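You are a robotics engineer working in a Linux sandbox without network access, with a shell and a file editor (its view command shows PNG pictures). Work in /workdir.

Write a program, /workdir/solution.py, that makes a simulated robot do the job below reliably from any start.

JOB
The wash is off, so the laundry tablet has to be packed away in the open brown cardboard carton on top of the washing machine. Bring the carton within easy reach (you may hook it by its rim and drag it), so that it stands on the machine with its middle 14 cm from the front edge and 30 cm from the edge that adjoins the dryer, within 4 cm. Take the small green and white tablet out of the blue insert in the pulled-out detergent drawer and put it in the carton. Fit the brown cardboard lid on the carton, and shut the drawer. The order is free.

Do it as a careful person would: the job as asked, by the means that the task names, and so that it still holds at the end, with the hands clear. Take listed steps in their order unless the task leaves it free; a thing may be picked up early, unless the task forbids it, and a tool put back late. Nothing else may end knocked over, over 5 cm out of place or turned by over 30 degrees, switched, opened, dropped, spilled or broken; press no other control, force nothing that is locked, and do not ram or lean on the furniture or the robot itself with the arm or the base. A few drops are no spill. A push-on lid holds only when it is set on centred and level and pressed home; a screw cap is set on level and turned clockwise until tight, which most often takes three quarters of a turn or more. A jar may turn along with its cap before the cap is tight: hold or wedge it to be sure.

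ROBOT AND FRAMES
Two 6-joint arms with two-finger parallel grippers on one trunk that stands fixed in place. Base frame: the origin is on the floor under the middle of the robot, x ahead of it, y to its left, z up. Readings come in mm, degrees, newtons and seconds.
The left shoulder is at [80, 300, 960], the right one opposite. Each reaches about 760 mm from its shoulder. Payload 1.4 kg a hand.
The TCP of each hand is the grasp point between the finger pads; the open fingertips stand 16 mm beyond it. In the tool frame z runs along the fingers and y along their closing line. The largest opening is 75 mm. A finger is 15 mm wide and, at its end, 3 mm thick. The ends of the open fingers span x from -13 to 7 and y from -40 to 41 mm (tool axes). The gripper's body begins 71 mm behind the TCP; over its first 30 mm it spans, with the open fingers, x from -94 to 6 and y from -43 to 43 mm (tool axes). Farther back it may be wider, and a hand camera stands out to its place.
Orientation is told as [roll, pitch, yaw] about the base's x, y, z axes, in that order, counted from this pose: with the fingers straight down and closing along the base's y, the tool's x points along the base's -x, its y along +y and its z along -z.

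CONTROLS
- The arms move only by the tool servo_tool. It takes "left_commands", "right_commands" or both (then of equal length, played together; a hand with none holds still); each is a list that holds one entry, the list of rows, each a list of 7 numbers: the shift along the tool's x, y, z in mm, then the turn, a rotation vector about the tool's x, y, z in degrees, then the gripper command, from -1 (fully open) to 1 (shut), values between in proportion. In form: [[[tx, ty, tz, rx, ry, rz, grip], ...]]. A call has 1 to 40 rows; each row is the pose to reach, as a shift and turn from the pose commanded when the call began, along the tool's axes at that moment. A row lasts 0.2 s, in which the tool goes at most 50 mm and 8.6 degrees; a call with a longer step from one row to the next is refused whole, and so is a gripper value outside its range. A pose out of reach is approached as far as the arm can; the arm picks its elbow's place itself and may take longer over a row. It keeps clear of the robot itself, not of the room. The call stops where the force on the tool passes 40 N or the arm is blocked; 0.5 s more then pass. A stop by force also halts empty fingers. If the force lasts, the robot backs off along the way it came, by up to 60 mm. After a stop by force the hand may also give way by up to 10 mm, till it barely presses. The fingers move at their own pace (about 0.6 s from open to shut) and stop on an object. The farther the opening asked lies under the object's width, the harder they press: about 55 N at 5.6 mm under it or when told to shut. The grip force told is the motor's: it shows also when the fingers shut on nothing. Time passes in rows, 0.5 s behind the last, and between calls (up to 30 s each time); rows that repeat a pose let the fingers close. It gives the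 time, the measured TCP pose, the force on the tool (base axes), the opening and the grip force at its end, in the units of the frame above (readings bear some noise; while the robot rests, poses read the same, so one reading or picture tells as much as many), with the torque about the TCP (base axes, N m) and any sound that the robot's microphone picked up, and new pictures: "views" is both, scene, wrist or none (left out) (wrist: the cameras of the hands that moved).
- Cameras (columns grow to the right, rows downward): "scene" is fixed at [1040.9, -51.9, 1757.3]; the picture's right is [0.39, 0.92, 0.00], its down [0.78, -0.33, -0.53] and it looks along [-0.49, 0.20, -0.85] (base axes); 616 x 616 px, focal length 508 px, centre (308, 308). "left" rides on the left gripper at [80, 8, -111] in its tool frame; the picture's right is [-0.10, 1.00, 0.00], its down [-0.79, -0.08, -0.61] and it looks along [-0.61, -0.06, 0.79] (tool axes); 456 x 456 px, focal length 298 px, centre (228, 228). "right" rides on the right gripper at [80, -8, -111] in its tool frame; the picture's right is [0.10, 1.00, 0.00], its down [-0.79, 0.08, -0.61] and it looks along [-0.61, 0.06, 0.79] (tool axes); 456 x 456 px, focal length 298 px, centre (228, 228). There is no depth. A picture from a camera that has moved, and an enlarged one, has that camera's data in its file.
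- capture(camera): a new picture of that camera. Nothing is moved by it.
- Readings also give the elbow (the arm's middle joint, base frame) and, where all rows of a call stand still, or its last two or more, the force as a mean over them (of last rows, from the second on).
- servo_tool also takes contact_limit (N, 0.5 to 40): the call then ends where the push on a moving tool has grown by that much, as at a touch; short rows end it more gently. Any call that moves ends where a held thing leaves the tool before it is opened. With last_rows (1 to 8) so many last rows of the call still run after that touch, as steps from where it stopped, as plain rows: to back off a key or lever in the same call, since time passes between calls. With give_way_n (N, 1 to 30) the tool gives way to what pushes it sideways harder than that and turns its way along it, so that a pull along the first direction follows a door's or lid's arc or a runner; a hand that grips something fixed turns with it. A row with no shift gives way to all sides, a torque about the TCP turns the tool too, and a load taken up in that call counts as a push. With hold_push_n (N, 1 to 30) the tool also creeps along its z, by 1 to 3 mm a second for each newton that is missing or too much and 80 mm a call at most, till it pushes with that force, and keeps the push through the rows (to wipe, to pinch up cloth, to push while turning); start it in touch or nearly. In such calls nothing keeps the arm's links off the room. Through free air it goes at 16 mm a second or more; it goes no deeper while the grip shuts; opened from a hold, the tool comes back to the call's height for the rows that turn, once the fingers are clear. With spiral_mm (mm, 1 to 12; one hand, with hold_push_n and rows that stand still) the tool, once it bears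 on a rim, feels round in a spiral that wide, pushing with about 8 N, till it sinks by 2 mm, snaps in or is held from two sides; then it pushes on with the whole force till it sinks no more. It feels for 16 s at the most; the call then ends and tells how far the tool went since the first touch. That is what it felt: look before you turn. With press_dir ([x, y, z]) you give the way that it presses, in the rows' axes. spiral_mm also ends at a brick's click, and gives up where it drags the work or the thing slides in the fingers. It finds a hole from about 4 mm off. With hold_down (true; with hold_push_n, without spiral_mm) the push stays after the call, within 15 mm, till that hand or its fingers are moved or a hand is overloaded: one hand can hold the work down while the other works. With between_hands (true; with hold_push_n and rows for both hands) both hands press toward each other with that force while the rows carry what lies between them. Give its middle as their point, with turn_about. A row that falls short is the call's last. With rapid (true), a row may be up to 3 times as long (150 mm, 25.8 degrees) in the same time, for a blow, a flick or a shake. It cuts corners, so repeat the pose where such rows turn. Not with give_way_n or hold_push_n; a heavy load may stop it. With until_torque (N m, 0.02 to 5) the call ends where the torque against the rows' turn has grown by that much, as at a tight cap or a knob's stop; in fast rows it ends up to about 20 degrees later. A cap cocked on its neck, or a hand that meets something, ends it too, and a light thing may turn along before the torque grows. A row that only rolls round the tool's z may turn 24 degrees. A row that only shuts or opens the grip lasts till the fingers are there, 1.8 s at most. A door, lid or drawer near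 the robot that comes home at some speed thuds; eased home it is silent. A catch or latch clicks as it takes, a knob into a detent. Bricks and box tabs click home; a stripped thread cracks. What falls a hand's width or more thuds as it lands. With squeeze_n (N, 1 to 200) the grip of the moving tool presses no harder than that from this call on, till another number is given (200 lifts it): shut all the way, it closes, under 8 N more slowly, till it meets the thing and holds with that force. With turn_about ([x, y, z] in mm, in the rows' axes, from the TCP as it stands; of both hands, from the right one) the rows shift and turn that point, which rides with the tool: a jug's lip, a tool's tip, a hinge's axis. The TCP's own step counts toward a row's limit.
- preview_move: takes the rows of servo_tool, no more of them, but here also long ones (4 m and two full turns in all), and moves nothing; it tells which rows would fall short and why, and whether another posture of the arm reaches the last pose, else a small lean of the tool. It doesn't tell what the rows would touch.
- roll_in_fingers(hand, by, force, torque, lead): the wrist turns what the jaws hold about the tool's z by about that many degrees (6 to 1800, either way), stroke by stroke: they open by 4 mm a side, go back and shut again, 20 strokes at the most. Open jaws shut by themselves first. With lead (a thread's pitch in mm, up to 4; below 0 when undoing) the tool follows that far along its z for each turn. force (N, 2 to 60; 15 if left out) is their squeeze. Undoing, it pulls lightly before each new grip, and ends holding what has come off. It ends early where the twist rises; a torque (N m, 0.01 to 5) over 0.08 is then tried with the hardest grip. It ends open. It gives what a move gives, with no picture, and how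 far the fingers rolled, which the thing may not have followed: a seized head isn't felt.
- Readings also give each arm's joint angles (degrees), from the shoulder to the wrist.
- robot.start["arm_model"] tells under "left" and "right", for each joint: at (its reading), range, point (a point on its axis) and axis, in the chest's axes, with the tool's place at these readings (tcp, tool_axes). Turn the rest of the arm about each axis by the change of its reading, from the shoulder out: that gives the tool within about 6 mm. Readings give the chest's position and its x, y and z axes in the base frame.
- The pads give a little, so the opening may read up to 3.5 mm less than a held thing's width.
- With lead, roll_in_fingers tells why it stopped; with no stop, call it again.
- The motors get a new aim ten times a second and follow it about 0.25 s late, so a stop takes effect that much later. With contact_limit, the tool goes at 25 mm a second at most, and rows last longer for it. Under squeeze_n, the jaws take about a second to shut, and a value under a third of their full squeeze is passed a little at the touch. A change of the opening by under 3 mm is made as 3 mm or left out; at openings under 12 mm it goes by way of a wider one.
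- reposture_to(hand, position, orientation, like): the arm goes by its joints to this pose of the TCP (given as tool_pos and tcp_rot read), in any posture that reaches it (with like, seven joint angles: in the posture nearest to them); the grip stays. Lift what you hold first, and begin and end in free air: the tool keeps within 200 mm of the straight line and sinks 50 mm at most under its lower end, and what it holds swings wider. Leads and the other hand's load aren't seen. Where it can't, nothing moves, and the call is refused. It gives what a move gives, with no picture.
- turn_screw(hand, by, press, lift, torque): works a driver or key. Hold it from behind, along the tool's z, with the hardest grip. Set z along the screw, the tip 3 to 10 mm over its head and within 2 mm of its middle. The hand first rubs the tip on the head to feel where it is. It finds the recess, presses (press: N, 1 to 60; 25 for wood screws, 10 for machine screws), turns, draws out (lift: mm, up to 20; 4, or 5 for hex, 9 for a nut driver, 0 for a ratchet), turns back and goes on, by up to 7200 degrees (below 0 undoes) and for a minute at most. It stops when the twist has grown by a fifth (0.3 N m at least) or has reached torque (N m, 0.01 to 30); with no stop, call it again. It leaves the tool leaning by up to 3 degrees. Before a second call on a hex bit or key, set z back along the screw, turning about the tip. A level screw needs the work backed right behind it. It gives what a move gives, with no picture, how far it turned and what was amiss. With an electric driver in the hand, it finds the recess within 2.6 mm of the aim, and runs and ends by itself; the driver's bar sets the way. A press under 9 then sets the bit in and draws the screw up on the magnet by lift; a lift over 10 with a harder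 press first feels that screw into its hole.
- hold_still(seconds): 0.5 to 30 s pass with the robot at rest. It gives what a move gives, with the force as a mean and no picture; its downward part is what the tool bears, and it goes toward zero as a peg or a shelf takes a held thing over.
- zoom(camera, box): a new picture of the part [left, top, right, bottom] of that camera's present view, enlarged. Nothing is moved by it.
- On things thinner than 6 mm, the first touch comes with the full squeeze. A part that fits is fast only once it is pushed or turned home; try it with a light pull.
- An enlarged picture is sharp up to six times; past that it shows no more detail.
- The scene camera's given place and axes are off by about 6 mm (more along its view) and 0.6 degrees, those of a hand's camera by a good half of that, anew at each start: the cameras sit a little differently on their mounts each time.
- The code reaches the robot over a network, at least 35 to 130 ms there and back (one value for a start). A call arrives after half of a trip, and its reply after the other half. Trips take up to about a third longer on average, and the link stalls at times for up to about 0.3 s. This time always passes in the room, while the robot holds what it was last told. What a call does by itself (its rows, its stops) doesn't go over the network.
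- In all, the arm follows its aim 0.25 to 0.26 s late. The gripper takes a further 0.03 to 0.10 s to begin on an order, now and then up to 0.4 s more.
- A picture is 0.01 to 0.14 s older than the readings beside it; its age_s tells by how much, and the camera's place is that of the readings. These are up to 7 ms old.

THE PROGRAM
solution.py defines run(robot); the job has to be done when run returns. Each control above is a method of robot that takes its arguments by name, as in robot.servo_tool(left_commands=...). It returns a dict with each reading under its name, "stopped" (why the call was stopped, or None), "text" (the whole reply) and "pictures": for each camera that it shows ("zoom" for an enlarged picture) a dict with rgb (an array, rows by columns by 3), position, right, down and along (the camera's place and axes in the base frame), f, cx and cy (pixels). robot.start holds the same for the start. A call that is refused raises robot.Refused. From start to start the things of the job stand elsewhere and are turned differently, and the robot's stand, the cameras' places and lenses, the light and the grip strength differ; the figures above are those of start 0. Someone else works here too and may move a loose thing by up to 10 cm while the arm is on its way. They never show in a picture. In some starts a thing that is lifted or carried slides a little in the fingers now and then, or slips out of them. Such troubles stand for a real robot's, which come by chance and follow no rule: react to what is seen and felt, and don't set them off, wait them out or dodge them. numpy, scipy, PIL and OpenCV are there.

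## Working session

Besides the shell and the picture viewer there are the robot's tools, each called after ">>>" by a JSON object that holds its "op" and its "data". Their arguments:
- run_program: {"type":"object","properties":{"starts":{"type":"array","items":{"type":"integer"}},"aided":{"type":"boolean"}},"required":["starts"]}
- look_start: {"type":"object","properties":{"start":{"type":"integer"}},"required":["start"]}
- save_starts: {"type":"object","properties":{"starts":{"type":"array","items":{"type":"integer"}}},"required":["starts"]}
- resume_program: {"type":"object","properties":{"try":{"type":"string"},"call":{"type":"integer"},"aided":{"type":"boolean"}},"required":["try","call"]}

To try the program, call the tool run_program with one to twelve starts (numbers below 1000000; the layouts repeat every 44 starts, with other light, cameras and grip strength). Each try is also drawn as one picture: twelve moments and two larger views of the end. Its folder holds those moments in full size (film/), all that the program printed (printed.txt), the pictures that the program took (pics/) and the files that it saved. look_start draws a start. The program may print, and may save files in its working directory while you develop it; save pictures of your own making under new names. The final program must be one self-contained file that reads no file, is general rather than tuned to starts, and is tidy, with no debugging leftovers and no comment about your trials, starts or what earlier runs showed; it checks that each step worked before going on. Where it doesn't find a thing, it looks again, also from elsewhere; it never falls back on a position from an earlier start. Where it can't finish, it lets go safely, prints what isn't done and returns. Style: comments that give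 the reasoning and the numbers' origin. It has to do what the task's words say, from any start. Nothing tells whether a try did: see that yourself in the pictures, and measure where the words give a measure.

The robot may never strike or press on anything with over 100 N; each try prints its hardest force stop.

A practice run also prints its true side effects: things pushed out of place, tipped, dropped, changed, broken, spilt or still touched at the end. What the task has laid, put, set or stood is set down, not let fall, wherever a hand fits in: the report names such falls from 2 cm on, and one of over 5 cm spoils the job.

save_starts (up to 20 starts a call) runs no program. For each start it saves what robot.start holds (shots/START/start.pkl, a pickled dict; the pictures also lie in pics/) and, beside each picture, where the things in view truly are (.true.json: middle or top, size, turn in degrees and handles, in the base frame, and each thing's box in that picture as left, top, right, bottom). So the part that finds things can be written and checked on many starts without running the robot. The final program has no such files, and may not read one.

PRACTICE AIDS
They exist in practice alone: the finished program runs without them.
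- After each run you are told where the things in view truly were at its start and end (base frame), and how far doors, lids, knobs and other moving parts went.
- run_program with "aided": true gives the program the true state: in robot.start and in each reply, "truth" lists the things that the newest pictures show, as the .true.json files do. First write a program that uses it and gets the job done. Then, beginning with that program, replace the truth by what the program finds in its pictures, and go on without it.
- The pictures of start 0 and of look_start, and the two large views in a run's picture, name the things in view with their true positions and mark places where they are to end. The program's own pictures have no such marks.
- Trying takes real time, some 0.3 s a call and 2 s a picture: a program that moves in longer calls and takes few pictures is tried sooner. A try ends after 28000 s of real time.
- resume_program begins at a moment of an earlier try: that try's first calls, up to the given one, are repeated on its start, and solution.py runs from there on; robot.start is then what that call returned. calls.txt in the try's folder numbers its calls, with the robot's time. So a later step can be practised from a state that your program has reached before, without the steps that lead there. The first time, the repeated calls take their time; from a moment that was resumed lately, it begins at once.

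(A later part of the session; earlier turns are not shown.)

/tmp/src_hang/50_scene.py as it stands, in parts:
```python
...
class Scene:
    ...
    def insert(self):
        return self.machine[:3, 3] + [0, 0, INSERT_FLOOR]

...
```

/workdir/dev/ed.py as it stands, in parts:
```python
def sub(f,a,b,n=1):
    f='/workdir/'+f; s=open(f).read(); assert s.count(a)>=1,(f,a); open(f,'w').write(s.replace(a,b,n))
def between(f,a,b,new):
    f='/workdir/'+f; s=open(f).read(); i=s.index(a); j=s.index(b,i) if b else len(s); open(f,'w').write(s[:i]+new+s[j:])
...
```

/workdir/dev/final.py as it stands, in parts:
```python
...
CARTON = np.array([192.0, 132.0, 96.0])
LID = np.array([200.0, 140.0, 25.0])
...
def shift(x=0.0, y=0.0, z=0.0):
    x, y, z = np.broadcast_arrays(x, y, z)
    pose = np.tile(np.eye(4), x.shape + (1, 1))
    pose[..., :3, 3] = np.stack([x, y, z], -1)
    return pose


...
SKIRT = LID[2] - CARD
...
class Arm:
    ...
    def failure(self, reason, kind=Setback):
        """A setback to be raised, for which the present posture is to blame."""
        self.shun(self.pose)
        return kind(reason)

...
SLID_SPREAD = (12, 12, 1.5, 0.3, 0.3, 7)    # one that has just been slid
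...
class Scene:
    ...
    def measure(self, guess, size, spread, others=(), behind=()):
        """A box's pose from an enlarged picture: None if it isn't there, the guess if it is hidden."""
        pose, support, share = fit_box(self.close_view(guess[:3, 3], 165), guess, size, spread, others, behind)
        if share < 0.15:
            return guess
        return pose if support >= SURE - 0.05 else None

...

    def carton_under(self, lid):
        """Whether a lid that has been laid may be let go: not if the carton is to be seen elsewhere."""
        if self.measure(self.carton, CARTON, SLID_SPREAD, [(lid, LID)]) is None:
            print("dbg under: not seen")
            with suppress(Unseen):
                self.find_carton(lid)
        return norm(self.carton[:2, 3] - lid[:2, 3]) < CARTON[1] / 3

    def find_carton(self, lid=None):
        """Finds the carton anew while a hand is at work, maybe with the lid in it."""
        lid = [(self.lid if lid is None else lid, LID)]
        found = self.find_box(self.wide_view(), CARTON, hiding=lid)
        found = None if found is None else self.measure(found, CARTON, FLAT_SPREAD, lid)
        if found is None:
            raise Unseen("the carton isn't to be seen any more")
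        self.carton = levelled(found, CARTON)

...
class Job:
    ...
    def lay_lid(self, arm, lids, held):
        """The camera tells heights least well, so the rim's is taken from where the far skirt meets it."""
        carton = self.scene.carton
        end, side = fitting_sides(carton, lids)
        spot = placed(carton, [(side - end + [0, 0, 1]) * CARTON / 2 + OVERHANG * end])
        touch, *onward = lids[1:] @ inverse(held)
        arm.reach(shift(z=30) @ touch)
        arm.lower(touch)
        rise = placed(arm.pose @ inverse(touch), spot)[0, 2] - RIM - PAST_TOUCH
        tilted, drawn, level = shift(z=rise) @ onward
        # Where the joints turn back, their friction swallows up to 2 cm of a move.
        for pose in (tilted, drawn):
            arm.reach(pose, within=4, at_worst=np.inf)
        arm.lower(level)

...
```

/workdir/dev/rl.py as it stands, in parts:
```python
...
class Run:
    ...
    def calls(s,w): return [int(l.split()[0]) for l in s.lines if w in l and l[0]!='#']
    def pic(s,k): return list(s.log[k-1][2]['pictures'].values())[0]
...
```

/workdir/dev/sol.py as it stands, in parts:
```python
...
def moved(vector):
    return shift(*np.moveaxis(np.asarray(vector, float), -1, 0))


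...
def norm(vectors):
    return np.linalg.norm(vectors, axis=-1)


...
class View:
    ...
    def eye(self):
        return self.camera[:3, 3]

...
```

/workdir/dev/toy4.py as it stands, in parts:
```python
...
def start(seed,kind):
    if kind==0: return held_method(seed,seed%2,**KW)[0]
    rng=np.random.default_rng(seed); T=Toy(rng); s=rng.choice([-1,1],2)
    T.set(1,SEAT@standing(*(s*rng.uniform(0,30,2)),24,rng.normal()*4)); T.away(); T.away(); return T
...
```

```bash
cd /workdir; cat > solution.py <<'EOF'
import sys; sys.path.insert(0,'/workdir/dev')
import wrap, numpy as np
from sol import *
def run(robot):
    rng=np.random.default_rng(int(abs(sum(robot.start['left_tool_pos']))*10+robot.start['pictures']['scene']['f']))
    def prepare(job):
        sc=job.scene; done=set()
        def off(kind):
            if kind in done: return np.eye(4)
            done.add(kind); a=rng.uniform(0,6.28); d=rng.uniform(55,95)*np.array([np.cos(a),np.sin(a),0])
            if kind=='drag':
                pass
            print('FAKE',kind,d.round()); sc.carton=moved(d)@sc.carton; return moved(d)
        ap,ht,hl=job.approach,job.hold_tablet_over_carton,job.hold_lid_over_carton
        def approach(plan,gap,thing):
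            p=ap(plan,gap,thing); return off('drag')@p if thing=='carton' else p
        def a(*x):
            p=ht(*x); return off('tablet')@p
        def b(*x):
            l,h=hl(*x); return off('lid')@l,h
        cls=type(job); cls.approach=staticmethod(approach); cls.hold_tablet_over_carton=staticmethod(a); cls.hold_lid_over_carton=staticmethod(b)
    wrap.run(robot,prepare=prepare)
EOF
```

```text
(no output)
```

>>> {"op": "run_program", "data": {"starts": [442,444,455,461], "aided": true}}

```text
start 442: the program ran to its end; ended at 423 s after 296 calls; force stops 0; side effects: cufflink box lid on the floor; cufflink box lid was dropped, not set down; picture: runs/063_start442/film.png
truly, at the start (base frame, mm): keepsake box middle [775.0, 249.0, 898.0], turned 143.0 degrees; washing machine top top [740.0, 210.0, 850.0], turned -90.0 degrees; laundry tablet middle [554.0, -108.0, 754.0], turned -90.0 degrees; keepsake box lid middle [519.0, 307.0, 862.0], turned 105.0 degrees; washing machine detergent drawer middle [554.0, -133.0, 763.0], slid to 170.0 (shut 0.0, open 170.0); detergent insert middle [554.0, -108.0, 766.0], turned 0.0 degrees; washing machine programme dial middle [732.0, -31.0, 779.0], turned to 0.0 degrees (shut 0.0, open 300.0)
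truly, at the end (base frame, mm): keepsake box middle [729.0, 133.0, 898.0], turned 137.0 degrees; washing machine top top [740.0, 210.0, 850.0], turned -90.0 degrees; laundry tablet middle [704.0, 104.0, 862.0], turned -130.0 degrees; washing machine detergent drawer middle [554.0, 37.0, 763.0], slid to -0.0 (shut 0.0, open 170.0)
truly, parts that move: washing machine detergent drawer slides from 0 (shut) to 170 (open) mm: 170 at the start, -0 to 170 on the way, -0 at the end; washing machine programme dial turns from 0 (shut) to 300 (open) degrees: 0 at the start, 0 to 0 on the way, 0 at the end; washing machine start key slides from 0 (shut) to 2 (open) mm: -0 at the start, -0 to -0 on the way, -0 at the end; washing machine power key slides from 0 (shut) to 2 (open) mm: -0 at the start, -0 to -0 on the way, -0 at the end; washing machine drum turns from 0 (shut) to 360 (open) degrees: 0 at the start, 0 to 0 on the way, 0 at the end; washing machine door turns from 0 (shut) to 125 (open) degrees: 0 at the start, 0 to 0 on the way, 0 at the end
FAKE drag [74. 23.  0.]
FAKE tablet [-70.  25.   0.]
FAKE lid [56. 15.  0.]
drag12 <something holds the hand back> drag26 pack55 <something holds the hand back> pack90 shut123 slide147 <the lid has been moved> slide155 drag176 put203 <the carton and the lid aren't both to be seen> <the carton and the lid aren't both to be seen> <the carton and the lid aren't both to be seen> <the carton and the lid aren't both to be seen> <the carton and the lid aren't both to be seen> <the carton and the lid aren't both to be seen> <the carton and the lid aren't both to be seen> <the carton and the lid aren't both to be seen> <the carton and the lid aren't both to be seen> <the carton and the lid aren't both to be seen> <the carton and the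 lid aren't both to be seen> <Not done: the lid isn't home; the carton isn't in its place>

start 444: the program ran to its end; ended at 513 s after 374 calls; force stops 0; side effects: none; picture: runs/063_start444/film.png
truly, at the start (base frame, mm): keepsake box middle [715.0, 324.0, 898.0], turned -65.0 degrees; washing machine top top [690.0, 260.0, 850.0], turned -90.0 degrees; laundry tablet middle [504.0, -58.0, 754.0], turned -90.0 degrees; keepsake box lid middle [496.0, 405.0, 862.0], turned -97.0 degrees; washing machine detergent drawer middle [504.0, -83.0, 763.0], slid to 170.0 (shut 0.0, open 170.0); detergent insert middle [504.0, -58.0, 766.0], turned 0.0 degrees; washing machine programme dial middle [682.0, 19.0, 779.0], turned to 0.0 degrees (shut 0.0, open 300.0)
truly, at the end (base frame, mm): keepsake box middle [679.0, 185.0, 898.0], turned -94.0 degrees; keepsake box lid middle [680.0, 186.0, 936.0], turned -94.0 degrees; washing machine detergent drawer middle [504.0, 87.0, 763.0], slid to -0.0 (shut 0.0, open 170.0)
truly, parts that move: washing machine detergent drawer slides from 0 (shut) to 170 (open) mm: 170 at the start, -0 to 170 on the way, -0 at the end; washing machine programme dial turns from 0 (shut) to 300 (open) degrees: 0 at the start, 0 to 0 on the way, 0 at the end; washing machine start key slides from 0 (shut) to 2 (open) mm: -0 at the start, -0 to -0 on the way, -0 at the end; washing machine door turns from 0 (shut) to 125 (open) degrees: 0 at the start, 0 to 0 on the way, 0 at the end; washing machine power key slides from 0 (shut) to 2 (open) mm: -0 at the start, -0 to -0 on the way, -0 at the end
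FAKE drag [-53.  18.   0.]
FAKE tablet [-85. -40.   0.]
FAKE lid [-19. -86.   0.]
drag12 <the carton has been moved> drag32 pack57 seek88 pack100 <the fingers missed> pack121 <the fingers missed> pack141 shut175 slide202 drag222 put252 <the carton has been moved from under the lid> put302 nudge344 press360 end374 <Done.>

start 455: the program ran to its end; ended at 1178 s after 943 calls; force stops 1, the hardest at 40 N; side effects: cufflink box lid was dropped, not set down; picture: runs/063_start455/film.png
truly, at the start (base frame, mm): keepsake box middle [588.0, -461.0, 898.0], turned 132.0 degrees; washing machine top top [686.0, -318.0, 850.0], turned 135.0 degrees; laundry tablet middle [593.0, 38.0, 754.0], turned 135.0 degrees; keepsake box lid middle [718.0, -112.0, 862.0], turned 103.0 degrees; washing machine detergent drawer middle [575.0, 56.0, 763.0], slid to 170.0 (shut 0.0, open 170.0); tumble dryer programme dial middle [170.0, -464.0, 779.0], turned to 0.0 degrees (shut 0.0, open 210.0); laundry soap bar middle [403.0, -346.0, 864.0], turned 135.0 degrees; washing machine power key middle [350.0, -325.0, 775.0], slid to -0.0 (shut 0.0, open 2.0); detergent insert middle [593.0, 38.0, 766.0], turned -135.0 degrees; washing machine start key middle [389.0, -286.0, 775.0], slid to -0.0 (shut 0.0, open 2.0); tumble dryer cord middle [569.0, -769.0, 781.0]; tumble dryer door middle [74.0, -550.0, 510.0], turned to 0.0 degrees (shut 0.0, open 125.0); tumble dryer plug middle [583.0, -781.0, 1080.0], turned -135.0 degrees; washing machine cord middle [648.0, -703.0, 777.0]
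truly, at the end (base frame, mm): 
truly, parts that move: washing machine detergent drawer slides from 0 (shut) to 170 (open) mm: 170 at the start, -0 to 170 on the way, 0 at the end; tumble dryer programme dial turns from 0 (shut) to 210 (open) degrees: 0 at the start, 0 to 0 on the way, 0 at the end; washing machine power key slides from 0 (shut) to 2 (open) mm: -0 at the start, -0 to -0 on the way, -0 at the end; washing machine start key slides from 0 (shut) to 2 (open) mm: -0 at the start, -0 to -0 on the way, -0 at the end; tumble dryer door turns from 0 (shut) to 125 (open) degrees: 0 at the start, 0 to 0 on the way, 0 at the end; washing machine programme dial turns from 0 (shut) to 300 (open) degrees: 0 at the start, 0 to 0 on the way, 0 at the end; washing machine door turns from 0 (shut) to 125 (open) degrees: 0 at the start, 0 to 0 on the way, 0 at the end; washing machine drum turns from 0 (shut) to 360 (open) degrees: 0 at the start, 0 to 0 on the way, 0 at the end
FAKE tablet [35. 66.  0.]
FAKE drag [-63. -11.   0.]
FAKE lid [ 80. -42.   0.]
slide12 pack33 shut70 slide96 <the finger has slipped on the lid> slide116 drag137 <the carton has been moved> drag155 put188 drag251 drag275 drag296 drag317 drag343 drag363 drag386 drag407 drag426 drag448 drag470 drag493 drag515 drag537 drag560 drag581 drag605 drag627 drag647 drag669 drag691 drag712 drag733 drag756 drag779 drag802 drag822 drag842 drag863 drag884 drag905 drag928 <Not done: the lid isn't home>

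start 461: the program ran to its end; ended at 420 s after 306 calls; force stops 0; side effects: none; picture: runs/063_start461/film.png
truly, at the start (base frame, mm): keepsake box middle [389.0, 895.0, 898.0], turned 133.0 degrees; washing machine top top [375.0, 672.0, 850.0], turned -45.0 degrees; laundry tablet middle [468.0, 315.0, 754.0], turned -45.0 degrees; keepsake box lid middle [281.0, 613.0, 862.0], turned -15.0 degrees; washing machine detergent drawer middle [486.0, 297.0, 763.0], slid to 170.0 (shut 0.0, open 170.0); detergent insert middle [468.0, 315.0, 766.0], turned 45.0 degrees; washing machine programme dial middle [540.0, 496.0, 779.0], turned to 0.0 degrees (shut 0.0, open 300.0); washing machine door middle [549.0, 494.0, 510.0], turned to 0.0 degrees (shut 0.0, open 125.0); washing machine start key middle [672.0, 640.0, 775.0], slid to -0.0 (shut 0.0, open 2.0)
truly, at the end (base frame, mm): keepsake box middle [419.0, 588.0, 898.0], turned -167.0 degrees; keepsake box lid middle [419.0, 589.0, 936.0], turned 13.0 degrees; washing machine detergent drawer middle [366.0, 418.0, 763.0], slid to -0.0 (shut 0.0, open 170.0)
truly, parts that move: washing machine detergent drawer slides from 0 (shut) to 170 (open) mm: 170 at the start, -0 to 170 on the way, -0 at the end; washing machine programme dial turns from 0 (shut) to 300 (open) degrees: 0 at the start, 0 to 0 on the way, 0 at the end; washing machine door turns from 0 (shut) to 125 (open) degrees: 0 at the start, 0 to 0 on the way, 0 at the end; washing machine start key slides from 0 (shut) to 2 (open) mm: -0 at the start, -0 to -0 on the way, -0 at the end; washing machine power key slides from 0 (shut) to 2 (open) mm: -0 at the start, -0 to -0 on the way, -0 at the end;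 tumble dryer programme dial turns from 0 (shut) to 210 (open) degrees: 0 at the start, 0 to 0 on the way, 0 at the end
FAKE drag [-3. 90.  0.]
FAKE tablet [ 84. -13.   0.]
FAKE lid [78.  2.  0.]
drag12 <something holds the hand back> drag29 pack53 <something holds the hand back> pack83 shut113 slide156 drag178 put202 <the carton has been moved from under the lid> put245 nudge279 press293 end306 <Done.>
```

```bash
cd /workdir/runs; for s in 442 455; do echo == $s; grep -m1 -B14 -A9 "carton_under" 063_start$s/trace.txt | sed 's/put_lid_on.//; s/tablet ([^)]*)//' | cut -c1-240; done
```

```text
== 442
234 lay_lid.lower.glide.play r x3 t325.2 [671.7, 112.8, 968.5] [97.2, -10.3, -35.7] F[-2.9, -0.7, 3.3] gap 24.1 18.0   carton ([725.0, 138.0, 898.0], 131.0, 0)  lid ([741.0, 129.0, 986.0], 130.0, 15)
235 lay_lid.lower.glide.play r x3 t326.5 [672.1, 109.5, 965.9] [98.7, -10.9, -36.4] F[-1.6, -0.6, 4.0] gap 24.1 18.2   carton ([724.0, 137.0, 898.0], 131.0, 0)  lid ([738.0, 127.0, 988.0], 129.0, 17)
236 lay_lid.lower.glide.play r x1 t327.3 [671.2, 111.3, 965.8] [98.7, -10.8, -36.3] F[-9.6, -4.3, 5.8] gap 24.1 18.0   carton ([724.0, 138.0, 898.0], 131.0, 0) lid ([738.0, 127.0, 987.0], 129.0, 16)
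# dbg rise 28.8
237 lay_lid.reach.glide.play r x3 t328.5 [671.1, 111.7, 967.2] [96.8, -9.3, -35.0] F[6.8, 3.2, 0.7] gap 24.1 17.8   carton ([725.0, 138.0, 898.0], 131.0, 0)  lid ([740.0, 128.0, 984.0], 131.0, 14)
238 lay_lid.reach.settle.glide.play r x3 t329.7 [672.3, 112.4, 967.4] [94.1, -7.7, -34.7] F[-3.2, -0.7, 3.9] gap 24.1 17.7   carton ([726.0, 139.0, 898.0], 131.0, 0)  lid ([742.0, 129.0, 980.0], 131.0, 11)
239 lay_lid.reach.settle.glide.play r x2 t330.6 [672.0, 113.1, 967.9] [94.2, -8.0, -34.7] F[-3.8, -1.8, 3.8] gap 24.3 18.1    lid ([743.0, 130.0, 980.0], 131.0, 11)
240 lay_lid.reach.settle.glide.play r x2 t331.6 [672.4, 111.5, 967.3] [96.1, -9.1, -35.5] F[5.7, 2.6, -0.9] gap 24.1 18.5   lid ([741.0, 128.0, 983.0], 130.0, 13)
241 lay_lid.reach.glide.play r x4 t333.0 [674.2, 99.6, 966.4] [95.5, -8.7, -34.2] F[10.6, 5.6, -1.6] gap 24.1 18.7   carton ([724.0, 135.0, 898.0], 134.0, 0)  lid ([740.0, 120.0, 981.0], 132.0, 13)
242 lay_lid.reach.settle.glide.play r x3 t334.1 [679.1, 92.4, 966.6] [94.5, -7.9, -34.4] F[-6.2, -1.9, 2.6] gap 24.1 18.0   carton ([725.0, 133.0, 898.0], 135.0, 0)  lid ([748.0, 110.0, 979.0], 131.0, 11)
243 lay_lid.reach.settle.glide.play r x2 t335.1 [679.5, 92.4, 966.8] [95.8, -8.4, -34.9] F[-10.5, -3.8, 2.9] gap 24.1 17.6   carton ([725.0, 134.0, 898.0], 135.0, 0) lid ([748.0, 109.0, 981.0], 130.0, 13)
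244 lay_lid.reach.settle.glide.play r x2 t336.6 [680.5, 91.1, 967.2] [95.4, -8.2, -35.2] F[1.4, 0.0, 0.3] gap 24.1 18.0   lid ([749.0, 108.0, 981.0], 130.0, 12)
245 lay_lid.lower.glide.play r x6 t338.4 [682.5, 84.7, 965.9] [97.7, -1.8, -35.2] F[-6.6, -2.2, 2.7] gap 24.1 18.0   lid ([752.0, 100.0, 976.0], 130.0, 10)
246 lay_lid.lower.glide.play r x2 t339.4 [681.7, 83.0, 965.1] [99.5, -2.6, -35.4] F[8.3, 4.1, -1.5] gap 24.1 18.1    lid ([751.0, 98.0, 977.0], 130.0, 12)
247 carton_under.measure.close_view   lid ([750.0, 98.0, 978.0], 130.0, 12)
# dbg under: not seen
248 carton_under.find_carton.wide_view 
249 carton_under.find_carton.measure.close_view  lid ([750.0, 98.0, 977.0], 130.0, 12)
250 grip.play r x1 t341.4 [680.5, 80.5, 986.5] [102.8, -3.9, -36.0] F[7.2, 2.0, 0.4] gap 74.7 0.2   carton ([729.0, 137.0, 898.0], 135.0, 0) lid ([754.0, 100.0, 961.0], 131.0, 2)
251 glide.play r x7 t343.4 [650.9, 45.2, 970.9] [102.1, -3.5, -37.5] F[5.4, 2.2, 1.1] gap 74.7 0.0   carton ([708.0, 116.0, 923.0], 135.0, 27) lid ([710.0, 57.0, 976.0], 131.0, 23)
252 stand_back.travel.play r x25 t348.9 [331.0, -400.0, 1174.0] [0.5, -45.7, -20.3] F[2.8, 0.9, 5.0] gap 75.0 0.1  ['heard: thud, thud']
253 survey.wide_view 
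254 survey.<genexpr>.find_covered.measure_covered.close_view 
# Setback: the carton and the lid aren't both to be seen
== 455
228 lay_lid.lower.glide.play l x3 t280.9 [598.9, -208.3, 1007.9] [-94.5, 0.6, 90.9] F[0.6, -0.9, 3.7] gap 25.1 20.5  ['stops so far: 1, the hardest at 40 N'] carton ([617.0, -261.0, 898.0], 75.0, 0)  lid ([660.0, -310.0, 984.0], 76.0, 10)
229 lay_lid.lower.glide.play l x3 t282.1 [599.7, -208.0, 1007.6] [-95.7, 2.3, 90.9] F[-4.9, 7.3, 4.9] gap 25.1 20.0  ['stops so far: 1, the hardest at 40 N'] carton ([619.0, -263.0, 898.0], 75.0, 0)  lid ([661.0, -310.0, 988.0], 76.0, 10)
230 lay_lid.lower.glide.play l x2 t283.0 [599.5, -207.5, 1006.9] [-96.3, 3.3, 90.9] F[-8.6, 10.0, 6.3] gap 25.1 19.6  ['stops so far: 1, the hardest at 40 N'] carton ([620.0, -263.0, 898.0], 75.0, 0)  lid ([660.0, -310.0, 990.0], 76.0, 10)
# dbg rise 36.1
231 lay_lid.reach.glide.play l x3 t284.1 [595.5, -210.1, 1005.3] [-95.9, -1.7, 89.8] F[6.1, -9.2, -0.9] gap 25.1 19.6  ['stops so far: 1, the hardest at 40 N'] carton ([621.0, -264.0, 898.0], 75.0, 0)  lid ([656.0, -314.0, 979.0], 75.0, 12)
232 lay_lid.reach.settle.glide.play l x2 t285.1 [595.7, -209.3, 1004.4] [-95.1, -3.0, 89.6] F[3.3, -5.8, -0.7] gap 24.8 18.0  ['stops so far: 1, the hardest at 40 N'] carton ([622.0, -264.0, 898.0], 75.0, 0)  lid ([656.0, -314.0, 974.0], 75
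233 lay_lid.reach.settle.glide.play l x2 t286.0 [597.7, -206.7, 1006.1] [-95.1, -3.8, 90.0] F[6.7, -10.2, -1.8] gap 24.6 17.5  ['stops so far: 1, the hardest at 40 N'] lid ([657.0, -311.0, 973.0], 74.0, 10)
234 lay_lid.reach.settle.glide.play l x2 t287.0 [600.0, -205.0, 1008.5] [-94.9, -4.2, 90.4] F[2.2, -2.9, -3.3] gap 24.6 17.8  ['stops so far: 1, the hardest at 40 N'] lid ([658.0, -310.0, 973.0], 74.0, 10)
235 lay_lid.reach.glide.play l x4 t288.3 [604.4, -185.5, 1018.1] [-95.5, -2.8, 91.1] F[8.2, -10.8, -2.1] gap 24.6 21.7  ['stops so far: 1, the hardest at 40 N'] lid ([668.0, -289.0, 987.0], 75.0, 9)
236 lay_lid.reach.settle.glide.play l x1 t289.1 [604.9, -183.7, 1024.7] [-96.4, -1.7, 90.4] F[5.3, -7.1, -2.2] gap 24.6 21.7  ['stops so far: 1, the hardest at 40 N'] lid ([668.0, -288.0, 997.0], 75.0, 9)
237 lay_lid.lower.glide.play l x7 t291.0 [607.0, -168.5, 1005.9] [-95.3, 7.0, 90.2] F[3.2, -4.8, -1.6] gap 24.6 21.5  ['stops so far: 1, the hardest at 40 N'] lid ([670.0, -272.0, 994.0], 75.0, 7)
238 lay_lid.lower.glide.play l x2 t292.1 [606.5, -167.4, 1004.9] [-95.7, 7.5, 90.1] F[-1.1, 0.5, 1.1] gap 24.6 21.6  ['stops so far: 1, the hardest at 40 N'] lid ([670.0, -271.0, 995.0], 75.0, 8)
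239 lay_lid.lower.glide.play l x2 t293.0 [606.8, -165.7, 1005.2] [-96.1, 7.9, 90.0] F[3.4, -6.2, -0.9] gap 24.6 22.0  ['stops so far: 1, the hardest at 40 N'] carton ([623.0, -264.0, 898.0], 75.0, 0) lid ([670.0, -269.0, 996.0], 75.0, 8)
240 lay_lid.lower.glide.play l x1 t293.8 [606.5, -165.8, 1004.3] [-96.1, 8.0, 90.0] F[-2.5, 3.0, 2.6] gap 24.6 21.8  ['stops so far: 1, the hardest at 40 N']
241 carton_under.measure.close_view 
# dbg under: not seen
242 carton_under.find_carton.wide_view 
243 carton_under.find_carton.measure.close_view 
244 grip.play l x1 t295.4 [604.2, -162.7, 1028.7] [-99.4, 13.1, 89.1] F[-2.8, 1.8, 2.2] gap 74.8 0.0  ['stops so far: 1, the hardest at 40 N']
245 glide.play l x7 t297.4 [564.3, -150.1, 1008.1] [-98.6, 12.2, 89.1] F[4.0, -4.4, -0.5] gap 75.0 0.1  ['stops so far: 1, the hardest at 40 N']
246 stand_back.travel.play l x24 t302.8 [313.6, 389.5, 1167.9] [-0.4, -47.4, 22.4] F[1.8, -0.7, 0.6] gap 75.0 0.1  ['stops so far: 1, the hardest at 40 N']
247 survey.wide_view 
248 survey.<genexpr>.find_covered.measure_covered.close_view 
249 survey.<genexpr>.find_apart.measure_standing.<genexpr>.<genexpr>.measure.close_view 
```

```bash
cd /workdir/dev; cat > e2.py <<'EOF'
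from rl import *
from PIL import Image, ImageDraw
ims=[]
for s in (442,455,444,461):
    r=Run(f'063_start{s}')
    k=r.calls('carton_under.measure')[0]
    im=Image.fromarray(r.pic(k)['rgb']).resize((440,440)); ImageDraw.Draw(im).text((3,3),f'{s} {k}',fill='red'); ims.append(im)
m=Image.new('RGB',(1760,440))
for i,im in enumerate(ims): m.paste(im,(440*i,0))
m.save('m.png')
EOF
python3 e2.py
```

```text
(no output)
```

View /workdir/dev/m.png

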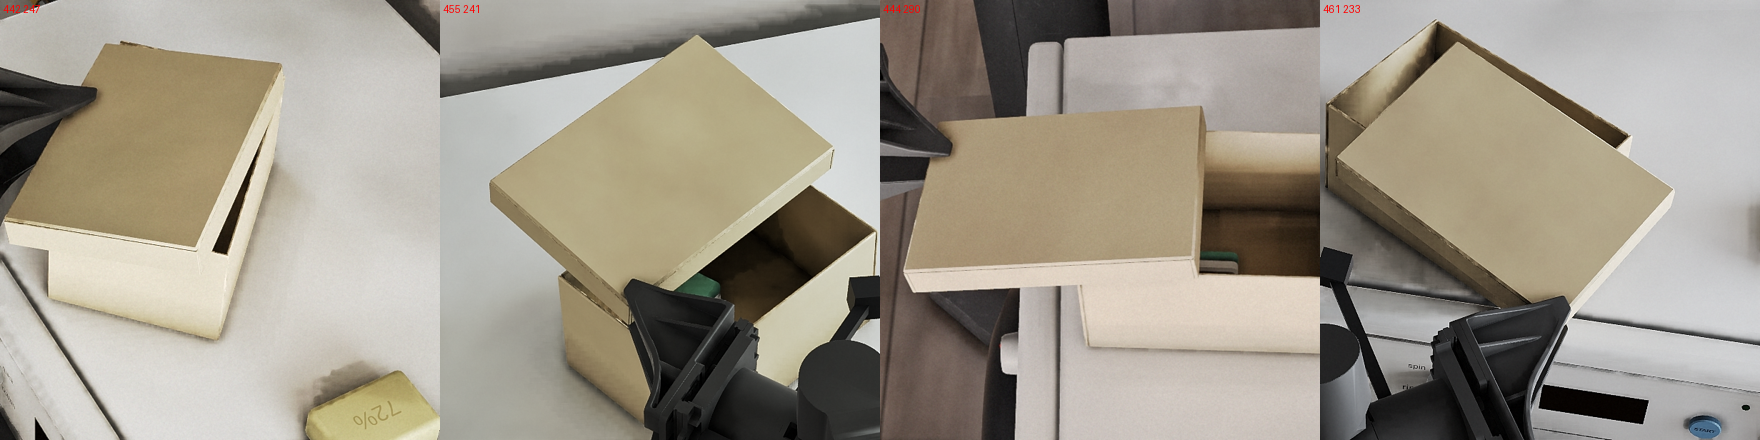

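```bash
cd /workdir/dev; cat > e2.py <<'EOF'
import glob,re,numpy as np
R=[];S=[]
for f in sorted(glob.glob('/workdir/runs/*/trace.txt')):
    L=open(f).read().split('\n'); c=None; c0=None; name=f.split('/')[-2]
    for l in L:
        m=re.search(r'dbg rise (\S+)',l)
        if m: R.append((float(m.group(1)),name))
        if 'lay_lid' in l and c0 is None: c0=c
        if c0 is not None and l[:1].isdigit() and 'lay_lid' not in l:
            S.append((round(float(np.linalg.norm(c-c0))),name)); c0=None
        m=re.search(r'carton \(\[([^\]]*)\]',l)
        if m: c=np.array(eval(m.group(1)))
R.sort(); S.sort()
print(len(R),R[:5],R[-14:]); print(len(S),np.median([s for s,_ in S]),S[-14:])
EOF
python3 e2.py; cd ../src; sed -n '/def lay_lid/,/^    def [a-k]/p' 60_plan.py | head -40; grep -n "^def fitting" -A22 60_plan.py | head -60
```

```text
89 [(-7.8, '058_start208'), (-7.6, '063_start461'), (-7.4, '041_start226'), (-7.1, '039_start213'), (-6.8, '044_start313')] [(0.8, '051_start276'), (1.3, '039_start206'), (1.4, '041_start205'), (1.6, '040_start206'), (1.7, '044_start269'), (2.6, '041_start223'), (2.9, '042_start227'), (3.3, '040_start210'), (8.1, '043_start279'), (9.6, '039_start210'), (11.0, '042_start234'), (14.5, '042_start235'), (28.8, '063_start442'), (36.1, '063_start455')]
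90 15.0 [(22, '062_start469'), (23, '041_start241'), (23, '051_start236'), (24, '063_start461'), (25, '041_start221'), (25, '044_start244'), (25, '058_start285'), (25, '058_start425'), (25, '062_start425'), (26, '062_start443'), (27, '044_start293'), (28, '041_start226'), (28, '051_start293'), (28, '058_start293')]
    def lay_lid(self, arm, grasp, out, carton):
        """The lid's poses while it is laid on, so that it can be pushed home; None if there are none."""
        best, least = None, np.inf
        blocks = self.scene.blocks(arm, carton=False, lid=False)
        for tilt, way in itertools.product((18, 14, 10), range(4)):
            lids = carton @ lid_fittings(out, tilt)[way]
            cost = arm.rate((lids @ grasp)[None], blocks, LID[2], 6)[0] - tilt
            if cost < least:
                end, side = fitting_sides(carton, lids)
                after = carton @ moved(-18 * side - 8 * end)
                home, spare = (self.nudge(after, after @ askew(SKIRT * low, OVERHANG * low), low, OVERHANG).cost
                               for low in (end, side))
                cost += home + min(spare / 2, 8) + self.scene.off_goal(after) / 4
            if cost < least:
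                best, least = lids, cost
        return best

    def yielding_way(self, lid):
        """A way for the carton to the nearest place where it lets the lid pass to a pose."""
        scene = self.scene
        passage = scene.way(scene.lid, lid, LID, None)
        if passage is None:
            return None
        x, y = combinations(np.arange(100, 361, 20.0), np.arange(160, 461, 20.0))
        places = self.on_machine(x, y, TOP + CARTON[2] / 2, yaw_of(scene.carton))
        cost = (norm(places[:, :2, 3] - scene.carton[:2, 3]) / 10 + tight(scene.footing(places, CARTON) - 40, 10)
                + tight(footprint_gap(passage[:, None], LID, places, CARTON).min(0) - 20, 15))
        ways = (scene.way(scene.carton, places[i], CARTON, (scene.lid, LID)) for i in cheapest_few(cost, 25))
        return next((way for way in ways if way is not None and np.isfinite(self.drag(way).cost)), None)

    def lid_plans(self):
        """Where lid and carton should stand for one grasp to take the lid up and put it on.

        Yields the pick, its grasp, the way out of that and the two places, the cheapest first; a place
        is None where the thing can stay.  Places yet to be reached get wider margins, since they are
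        reached only roughly.
        """
        scene = self.scene
        grasps, outs, _ = self.lid_grasps
        x, y = np.hstack([combinations(np.arange(-50, 151, 20.0), np.arange(124, 185, 10.0)),
92:def fitting_sides(carton, lids):
93-    """For one such way, the carton's side that the lid overhangs, and that which it leans to at first."""
94-    first, last = (inverse(carton) @ lids[[0, -1]])[:, :3, 3] * [1, 1, 0]
95-    side = ((first - last) / norm(first - last)).round()
96-    return np.cross([0, 0, 1], side) * np.sign(np.cross([0, 0, 1], side) @ last), side
97-
98-
99-class Planner:
100-    """Searches hand poses and places for the things.  It moves nothing."""
101-
102-    def __init__(self, scene, arms):
103-        self.scene, self.arms = scene, list(arms.values())
104-        self.wall_grasps, self.lid_grasps = wall_grasps(), lid_grasps()
105-
106-    def on_machine(self, x, y, height, yaw):
107-        """Upright poses at places in the machine's frame; the yaw counts in the base frame."""
108-        x, y = np.broadcast_arrays(x, y)
109-        return standing(*placed(self.scene.machine, np.stack([x, y, 0 * x + height], -1)).T, yaw)
110-
111-    def rest(self, arm):
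112-        """Folded poses clear of the work, those first that hide the least of it from the camera."""
113-        scene = self.scene
114-        swing, shoulder, elbow = combinations(np.arange(-100, 101, 20.0), (-50, -30, -15), (80, 105, 130))
```

```bash
cd /workdir/runs; grep "^\[" 063_start455/notes.txt | cut -c1-170 | sed -n 7,16p; cd ../src; sed -n '/def lid_plans/,$p' 60_plan.py; sed -n '/^def lid_fittings/,/^def fitting_sides/p' 60_plan.py
```

```text
[155] C(305,334,-90) L(-6,165,28) carton[0.6, -11.1, 0.0, 0.2] lid[0.9, -8.1, 0.5, -0.3] -> drag_carton right c2 dip39 to (200,229,30) 2s
[188] C(198,231,30) L(-6,165,28) carton[1.3, -11.0, 0.0, 0.1] lid[0.5, -7.8, 0.5, -0.3] -> put_lid_on left c21 dip12 2s
[251] C(194,246,29) L(74,408,35) carton[5.4, -14.9, 0.0, -0.7] lid[157.7, -39.9, -133.5, 4.5] -> drag_carton right c2 dip51 to (200,229,14) 2s
[275] C(201,229,14) L(74,408,35) carton[-10.9, -8.1, 0.0, -16.0] lid[158.1, -40.3, -133.5, 4.6] -> drag_carton right c1 dip57 to (200,229,14) 3s
[296] C(199,229,15) L(74,408,35) carton[-10.1, -6.9, 0.0, -15.5] lid[158.2, -40.4, -133.5, 4.5] -> drag_carton right c1 dip57 to (200,229,15) 3s
[317] C(198,229,15) L(74,408,35) carton[-9.3, -5.3, 0.0, -15.2] lid[158.1, -40.4, -133.5, 4.6] -> drag_carton right c1 dip57 to (200,229,15) 3s
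[343] C(197,229,15) L(74,408,35) carton[-8.4, -4.9, 0.0, -15.1] lid[158.1, -40.3, -133.5, 4.6] -> drag_carton right c1 dip57 to (200,229,15) 3s
[363] C(195,229,15) L(74,408,35) carton[-7.5, -4.1, 0.0, -14.7] lid[158.1, -40.3, -133.5, 4.6] -> drag_carton right c1 dip57 to (200,229,15) 3s
[386] C(200,227,16) L(74,408,35) carton[-12.3, -6.2, 0.0, -14.5] lid[158.2, -40.4, -133.5, 4.6] -> drag_carton right c1 dip57 to (200,229,16) 3s
[407] C(201,227,16) L(74,409,35) carton[-12.9, -6.0, 0.0, -13.9] lid[158.3, -40.5, -133.5, 4.6] -> drag_carton right c1 dip57 to (200,229,16) 3s
    def lid_plans(self):
        """Where lid and carton should stand for one grasp to take the lid up and put it on.

        Yields the pick, its grasp, the way out of that and the two places, the cheapest first; a place
        is None where the thing can stay.  Places yet to be reached get wider margins, since they are
        reached only roughly.
        """
        scene = self.scene
        grasps, outs, _ = self.lid_grasps
        x, y = np.hstack([combinations(np.arange(-50, 151, 20.0), np.arange(124, 185, 10.0)),
                          combinations(np.arange(-77, -20, 10.0), np.arange(190, 460, 30.0))])
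        lids = self.on_machine(x, y, TOP + LID[2] / 2, yaw_of(scene.lid))
        # A slide of a few mm would be lost in the arm's softness.
        worthwhile = (scene.footing(lids, LID) >= 23) & (norm(lids[:, :2, 3] - scene.lid[:2, 3]) > 15)
        lids = np.concatenate([[scene.lid], lids[worthwhile]])
        lid_cost = 20 + norm(lids[:, :2, 3] - scene.lid[:2, 3]) / 60 + tight(scene.footing(lids, LID) - 21, 20)
        lid_cost += [25 * (scene.way(scene.lid, lid, LID, (scene.carton, CARTON)) is None) for lid in lids]
        lid_cost[0] = tight(scene.footing(scene.lid, LID) - 4, 1)
        # Failing all places at the stage, the lid is put on elsewhere and the shut carton moved.
        stage = scene.stage
        ring = [(0, 0), *itertools.product((10, 28, 56, 90, 130), range(0, 360, 60))]
        spot, twist = combinations(range(len(ring)), np.arange(-90, 90, 15.0))
        radius, way = np.array(ring)[spot].T
        spots = (moved(stage) @ turn("z", yaw_of(scene.machine) + way) @ shift(radius, 0, CARTON[2] / 2))[:, :3, 3]
        cartons = np.concatenate([[scene.carton], standing(*spots.T, yaw_of(scene.carton) + twist)])
        off = scene.off_stage(cartons)
        carton_cost = (np.append(0, 20 + np.abs(twist) / 8) + off / 4 + 45 * (off > NEAR_STAGE)
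                       + np.maximum(scene.beyond_goal(cartons), 0) + tight(scene.footing(cartons, CARTON) - 40, 10))
        apart = footprint_gap(lids[:, None], LID, cartons, CARTON) - 12
        apart[0, 0] += 8
        base = lid_cost[:, None] + carton_cost + tight(apart, 10)

        options = []
        for arm in self.arms:
            picks, pick_cost = (np.concatenate(parts) for parts in
                                zip(self.lid_picks(arm, lids[:1], 0), self.lid_picks(arm, lids[1:], 4)))
            useful = cheapest_few(pick_cost.min(0), 70)
            if not len(useful):
                continue
            fittings = lid_fittings(outs[useful])[:, :, (0, 1, 4)]
            paths = cartons[:, None, None, None] @ fittings @ grasps[useful, None, None]
            slack = np.append(0, np.full(len(cartons) - 1, 6))[:, None, None]
            fit_cost = arm.rate(paths, [scene.body], LID[2], 8, slack).min(-1)
            total = pick_cost[:, None, useful] + fit_cost
            for i, j in np.argwhere(np.isfinite(base + total.min(-1))):
                g = useful[np.argmin(total[i, j])]
                options.append((Plan(base[i, j] + total[i, j].min(), arm, picks[i, g]), g, i, j))
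        for pick, g, i, j in sorted(options, key=lambda option: option[0].cost):
            yield pick, grasps[g], outs[g], lids[i] if i else None, cartons[j] if j else None
def lid_fittings(out, tilt=10):
    """The four ways (..., 4, stages, 4, 4) to lay on the lid held toward out, in the carton's frame.

    It leans to one side by more than the skirt's height and comes down 14 mm beyond that wall, till
    its far skirt has surely met the rim.  It is tilted down about that, so that the side skirt gets
    a deep hold, and drawn 8 mm past the touch, which pulls the carton square.  Then it is levelled
    while the pull goes on, so that the other skirt passes its wall.
    """
    lean, beyond, fall, over_rim = np.array([(25, 14, 10, 38), (25, 14, 10, -PAST_TOUCH), (25, 14, tilt, -1),
                                             (25, -8, tilt, -1), (0, -22, tilt, tilt - SKIRT)]).T[..., None]
    out = out[..., None, None, :] * np.array([1, 1, -1, -1])[:, None, None]
    side = np.cross([0, 0, 1], out) * np.array([1, -1, 1, -1])[:, None, None]
    lids = askew(fall * out + lean * side, OVERHANG * out + beyond * side)
    return shift(z=(over_rim + SKIRT - fall)[:, 0]) @ lids @ turn("z", np.array([[0], [0], [180], [180]]))


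def fitting_sides(carton, lids):
```

```bash
cd /workdir/dev; cat > e1.py <<'EOF'
from ed import *
between(S,"    def carton_under","    def find_carton",'''    def carton_under(self, lid):
        """Whether the carton is still under the lid that was laid on it, which draws it along by up to 30 mm."""
        before = self.carton
        if self.measure(before, CARTON, SLID_SPREAD, [(lid, LID)]) is None:
            with suppress(Unseen):
                self.find_carton(lid)
            print("dbg under", (self.carton - before)[:2, 3].round())
        return norm((self.carton - before)[:2, 3]) < 40

''')
sub(J,'''        tilted, drawn, level = shift(z=rise)''','''        if rise > SKIRT:
            raise arm.failure("the lid doesn't come down to the rim")
        tilted, drawn, level = shift(z=rise)''')
EOF
python3 e1.py; grep -n "SKIRT.* = \|SKIRT =" ../src/10_head.py; cat build.py; python3 build.py; awk 'length>120' final.py; python3 unused.py; grep -n "print(" final.py
```

```text
149:SKIRT = LID[2] - CARD
import glob,sys,re
parts=[open(f).read().strip('\n') for f in sorted(glob.glob('/workdir/src/*.py'))]
code='\n\n\n'.join(parts)+'\n'
open('/workdir/dev/sol.py','w').write(code)
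final=''.join(l for l in code.splitlines(True) if not re.match(r'\s*print\("(fix|tablet off|drawer|held change|stroke|dbg \w+)"',l))
open('/workdir/dev/final.py','w').write(final)
2386:                print("Setback:", setback)
2400:        print("Not done: " + "; ".join(missing) if missing else "Done.")
```

>>> {"op": "run_program", "data": {"starts": [442,455], "aided": true}}

```text
start 442: the program ran to its end; ended at 449 s after 324 calls; force stops 0; side effects: none; picture: runs/064_start442/film.png
truly, at the start (base frame, mm): keepsake box middle [775.0, 249.0, 898.0], turned 143.0 degrees; washing machine top top [740.0, 210.0, 850.0], turned -90.0 degrees; laundry tablet middle [554.0, -108.0, 754.0], turned -90.0 degrees; keepsake box lid middle [519.0, 307.0, 862.0], turned 105.0 degrees; washing machine detergent drawer middle [554.0, -133.0, 763.0], slid to 170.0 (shut 0.0, open 170.0); detergent insert middle [554.0, -108.0, 766.0], turned 0.0 degrees; washing machine programme dial middle [732.0, -31.0, 779.0], turned to 0.0 degrees (shut 0.0, open 300.0)
truly, at the end (base frame, mm): keepsake box middle [726.0, 129.0, 898.0], turned 125.0 degrees; washing machine top top [740.0, 210.0, 850.0], turned -90.0 degrees; keepsake box lid middle [727.0, 129.0, 936.0], turned 125.0 degrees; washing machine detergent drawer middle [554.0, 37.0, 763.0], slid to -0.0 (shut 0.0, open 170.0)
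truly, parts that move: washing machine detergent drawer slides from 0 (shut) to 170 (open) mm: 170 at the start, -0 to 170 on the way, -0 at the end; washing machine programme dial turns from 0 (shut) to 300 (open) degrees: 0 at the start, 0 to 0 on the way, 0 at the end; washing machine start key slides from 0 (shut) to 2 (open) mm: -0 at the start, -0 to -0 on the way, -0 at the end; washing machine power key slides from 0 (shut) to 2 (open) mm: -0 at the start, -0 to -0 on the way, -0 at the end; washing machine drum turns from 0 (shut) to 360 (open) degrees: 0 at the start, 0 to 0 on the way, 0 at the end; washing machine door turns from 0 (shut) to 125 (open) degrees: 0 at the start, 0 to 0 on the way, 0 at the end
FAKE drag [74. 23.  0.]
FAKE tablet [-70.  25.   0.]
FAKE lid [56. 15.  0.]
drag12 <something holds the hand back> drag26 pack48 <something holds the hand back> pack88 shut128 slide173 drag198 put221 <the lid doesn't come down to the rim> put259 nudge296 press311 end324 <Done.>

start 455: the program ran to its end; ended at 362 s after 277 calls; force stops 0; side effects: none; picture: runs/064_start455/film.png
truly, at the start (base frame, mm): keepsake box middle [588.0, -461.0, 898.0], turned 132.0 degrees; washing machine top top [686.0, -318.0, 850.0], turned 135.0 degrees; laundry tablet middle [593.0, 38.0, 754.0], turned 135.0 degrees; keepsake box lid middle [718.0, -112.0, 862.0], turned 103.0 degrees; washing machine detergent drawer middle [575.0, 56.0, 763.0], slid to 170.0 (shut 0.0, open 170.0); tumble dryer programme dial middle [170.0, -464.0, 779.0], turned to 0.0 degrees (shut 0.0, open 210.0); laundry soap bar middle [403.0, -346.0, 864.0], turned 135.0 degrees; washing machine power key middle [350.0, -325.0, 775.0], slid to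 -0.0 (shut 0.0, open 2.0); detergent insert middle [593.0, 38.0, 766.0], turned -135.0 degrees; washing machine start key middle [389.0, -286.0, 775.0], slid to -0.0 (shut 0.0, open 2.0); tumble dryer cord middle [569.0, -769.0, 781.0]; tumble dryer door middle [74.0, -550.0, 510.0], turned to 0.0 degrees (shut 0.0, open 125.0); tumble dryer plug middle [583.0, -781.0, 1080.0], turned -135.0 degrees; washing machine cord middle [648.0, -703.0, 777.0]
truly, at the end (base frame, mm): keepsake box middle [645.0, -248.0, 898.0], turned 133.0 degrees; keepsake box lid middle [647.0, -248.0, 936.0], turned 133.0 degrees; washing machine detergent drawer middle [695.0, -64.0, 763.0], slid to 0.0 (shut 0.0, open 170.0); laundry soap bar middle [403.0, -346.0, 864.0], turned 135.0 degrees
truly, parts that move: washing machine detergent drawer slides from 0 (shut) to 170 (open) mm: 170 at the start, -0 to 170 on the way, 0 at the end; tumble dryer programme dial turns from 0 (shut) to 210 (open) degrees: 0 at the start, 0 to 0 on the way, 0 at the end; washing machine power key slides from 0 (shut) to 2 (open) mm: -0 at the start, -0 to -0 on the way, -0 at the end; washing machine start key slides from 0 (shut) to 2 (open) mm: -0 at the start, -0 to -0 on the way, -0 at the end; tumble dryer door turns from 0 (shut) to 125 (open) degrees: 0 at the start, 0 to 0 on the way, 0 at the end; washing machine programme dial turns from 0 (shut) to 300 (open) degrees: 0 at the start, 0 to 0 on the way, 0 at the end; washing machine door turns from 0 (shut) to 125 (open) degrees: 0 at the start, 0 to 0 on the way, 0 at the end; washing machine drum turns from 0 (shut) to 360 (open) degrees: 0 at the start, 0 to 0 on the way, 0 at the end
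FAKE tablet [35. 66.  0.]
FAKE drag [-63. -11.   0.]
FAKE lid [ 80. -42.   0.]
slide12 pack33 shut68 slide93 drag117 <the carton has been moved> drag135 put156 <something holds the hand back> put203 nudge249 press263 end277 <Done.>
```

```bash
cd /workdir; cp dev/final.py dev/final_065.py; cp dev/final.py solution.py; python3 -m py_compile solution.py; diff dev/final_061.py solution.py
```

```text
934c934
< DRAGGED_SPREAD = (12, 12, 12, 5, 5, 7)      # one that the hand has dragged and still holds
---
> DRAGGED_SPREAD = (12, 12, 12, 5, 5, 7)      # one that the hand is on, and may have dragged
963c963
<         self.left_places = []               # where a thing last seemed to be gone from
---
>         self.left_places = {"carton": [], "lid": []}        # where each last seemed to be gone from
1197,1199c1197,1200
<     def stands_still(self, thing):
<         """Someone else works here, so carton and lid are looked at again just before they are touched."""
<         if thing not in ("carton", "lid"):
---
>     def stands_still(self, thing, touched=False):
>         """Someone else works here, so carton and lid are looked at again as the hand comes near, and
>         once more when it has touched them, which shifts them a little."""
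>         if thing not in self.left_places:
1202c1203
<         if any(displacement(pose, place) < 12 for place in self.left_places):
---
>         if any(displacement(pose, place) < 12 for place in self.left_places[thing]):
1204,1205c1205,1207
<         now = self.measure(pose, size, FLAT_SPREAD, *(((), near) if self.covered else (near, ())))
<         if now is not None and displacement(now, pose) < 12:
---
>         spread, most = (DRAGGED_SPREAD, 28) if touched else (FLAT_SPREAD, 12)
>         now = self.measure(pose, size, spread, *(((), near) if self.covered else (near, ())))
>         if now is not None and displacement(now, pose) < most:
1207c1209
<         self.left_places = [pose, pose @ turn("z", 180)]
---
>         self.left_places[thing] = [pose, pose @ turn("z", 180)]
1209a1212,1219
>     def carton_under(self, lid):
>         """Whether the carton is still under the lid that was laid on it, which draws it along by up to 30 mm."""
>         before = self.carton
>         if self.measure(before, CARTON, SLID_SPREAD, [(lid, LID)]) is None:
>             with suppress(Unseen):
>                 self.find_carton(lid)
>         return norm((self.carton - before)[:2, 3]) < 40
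> 
2020a2031,2036
>     def look_once_more(self, touched):
>         """Before a thing is moved: a hand that has missed it, or the other one in its way, would sweep them off."""
>         for thing in ("lid",) if self.scene.covered else ("carton", "lid"):
>             if not self.scene.stands_still(thing, thing == touched):
>                 raise Setback(f"the {thing} has been moved")
> 
2124a2141
>             self.look_once_more("carton")
2157a2175
>             self.look_once_more("lid")
2217c2235
<         scene.packed = relay is None and arm.holding
---
>         scene.packed = relay is None and arm.holding and scene.stands_still("carton", touched=True)
2289a2308,2309
>         if not scene.carton_under(lids[-1]):
>             raise Setback("the carton has been moved from under the lid")
2303a2324,2325
>         if rise > SKIRT:
>             raise arm.failure("the lid doesn't come down to the rim")
```

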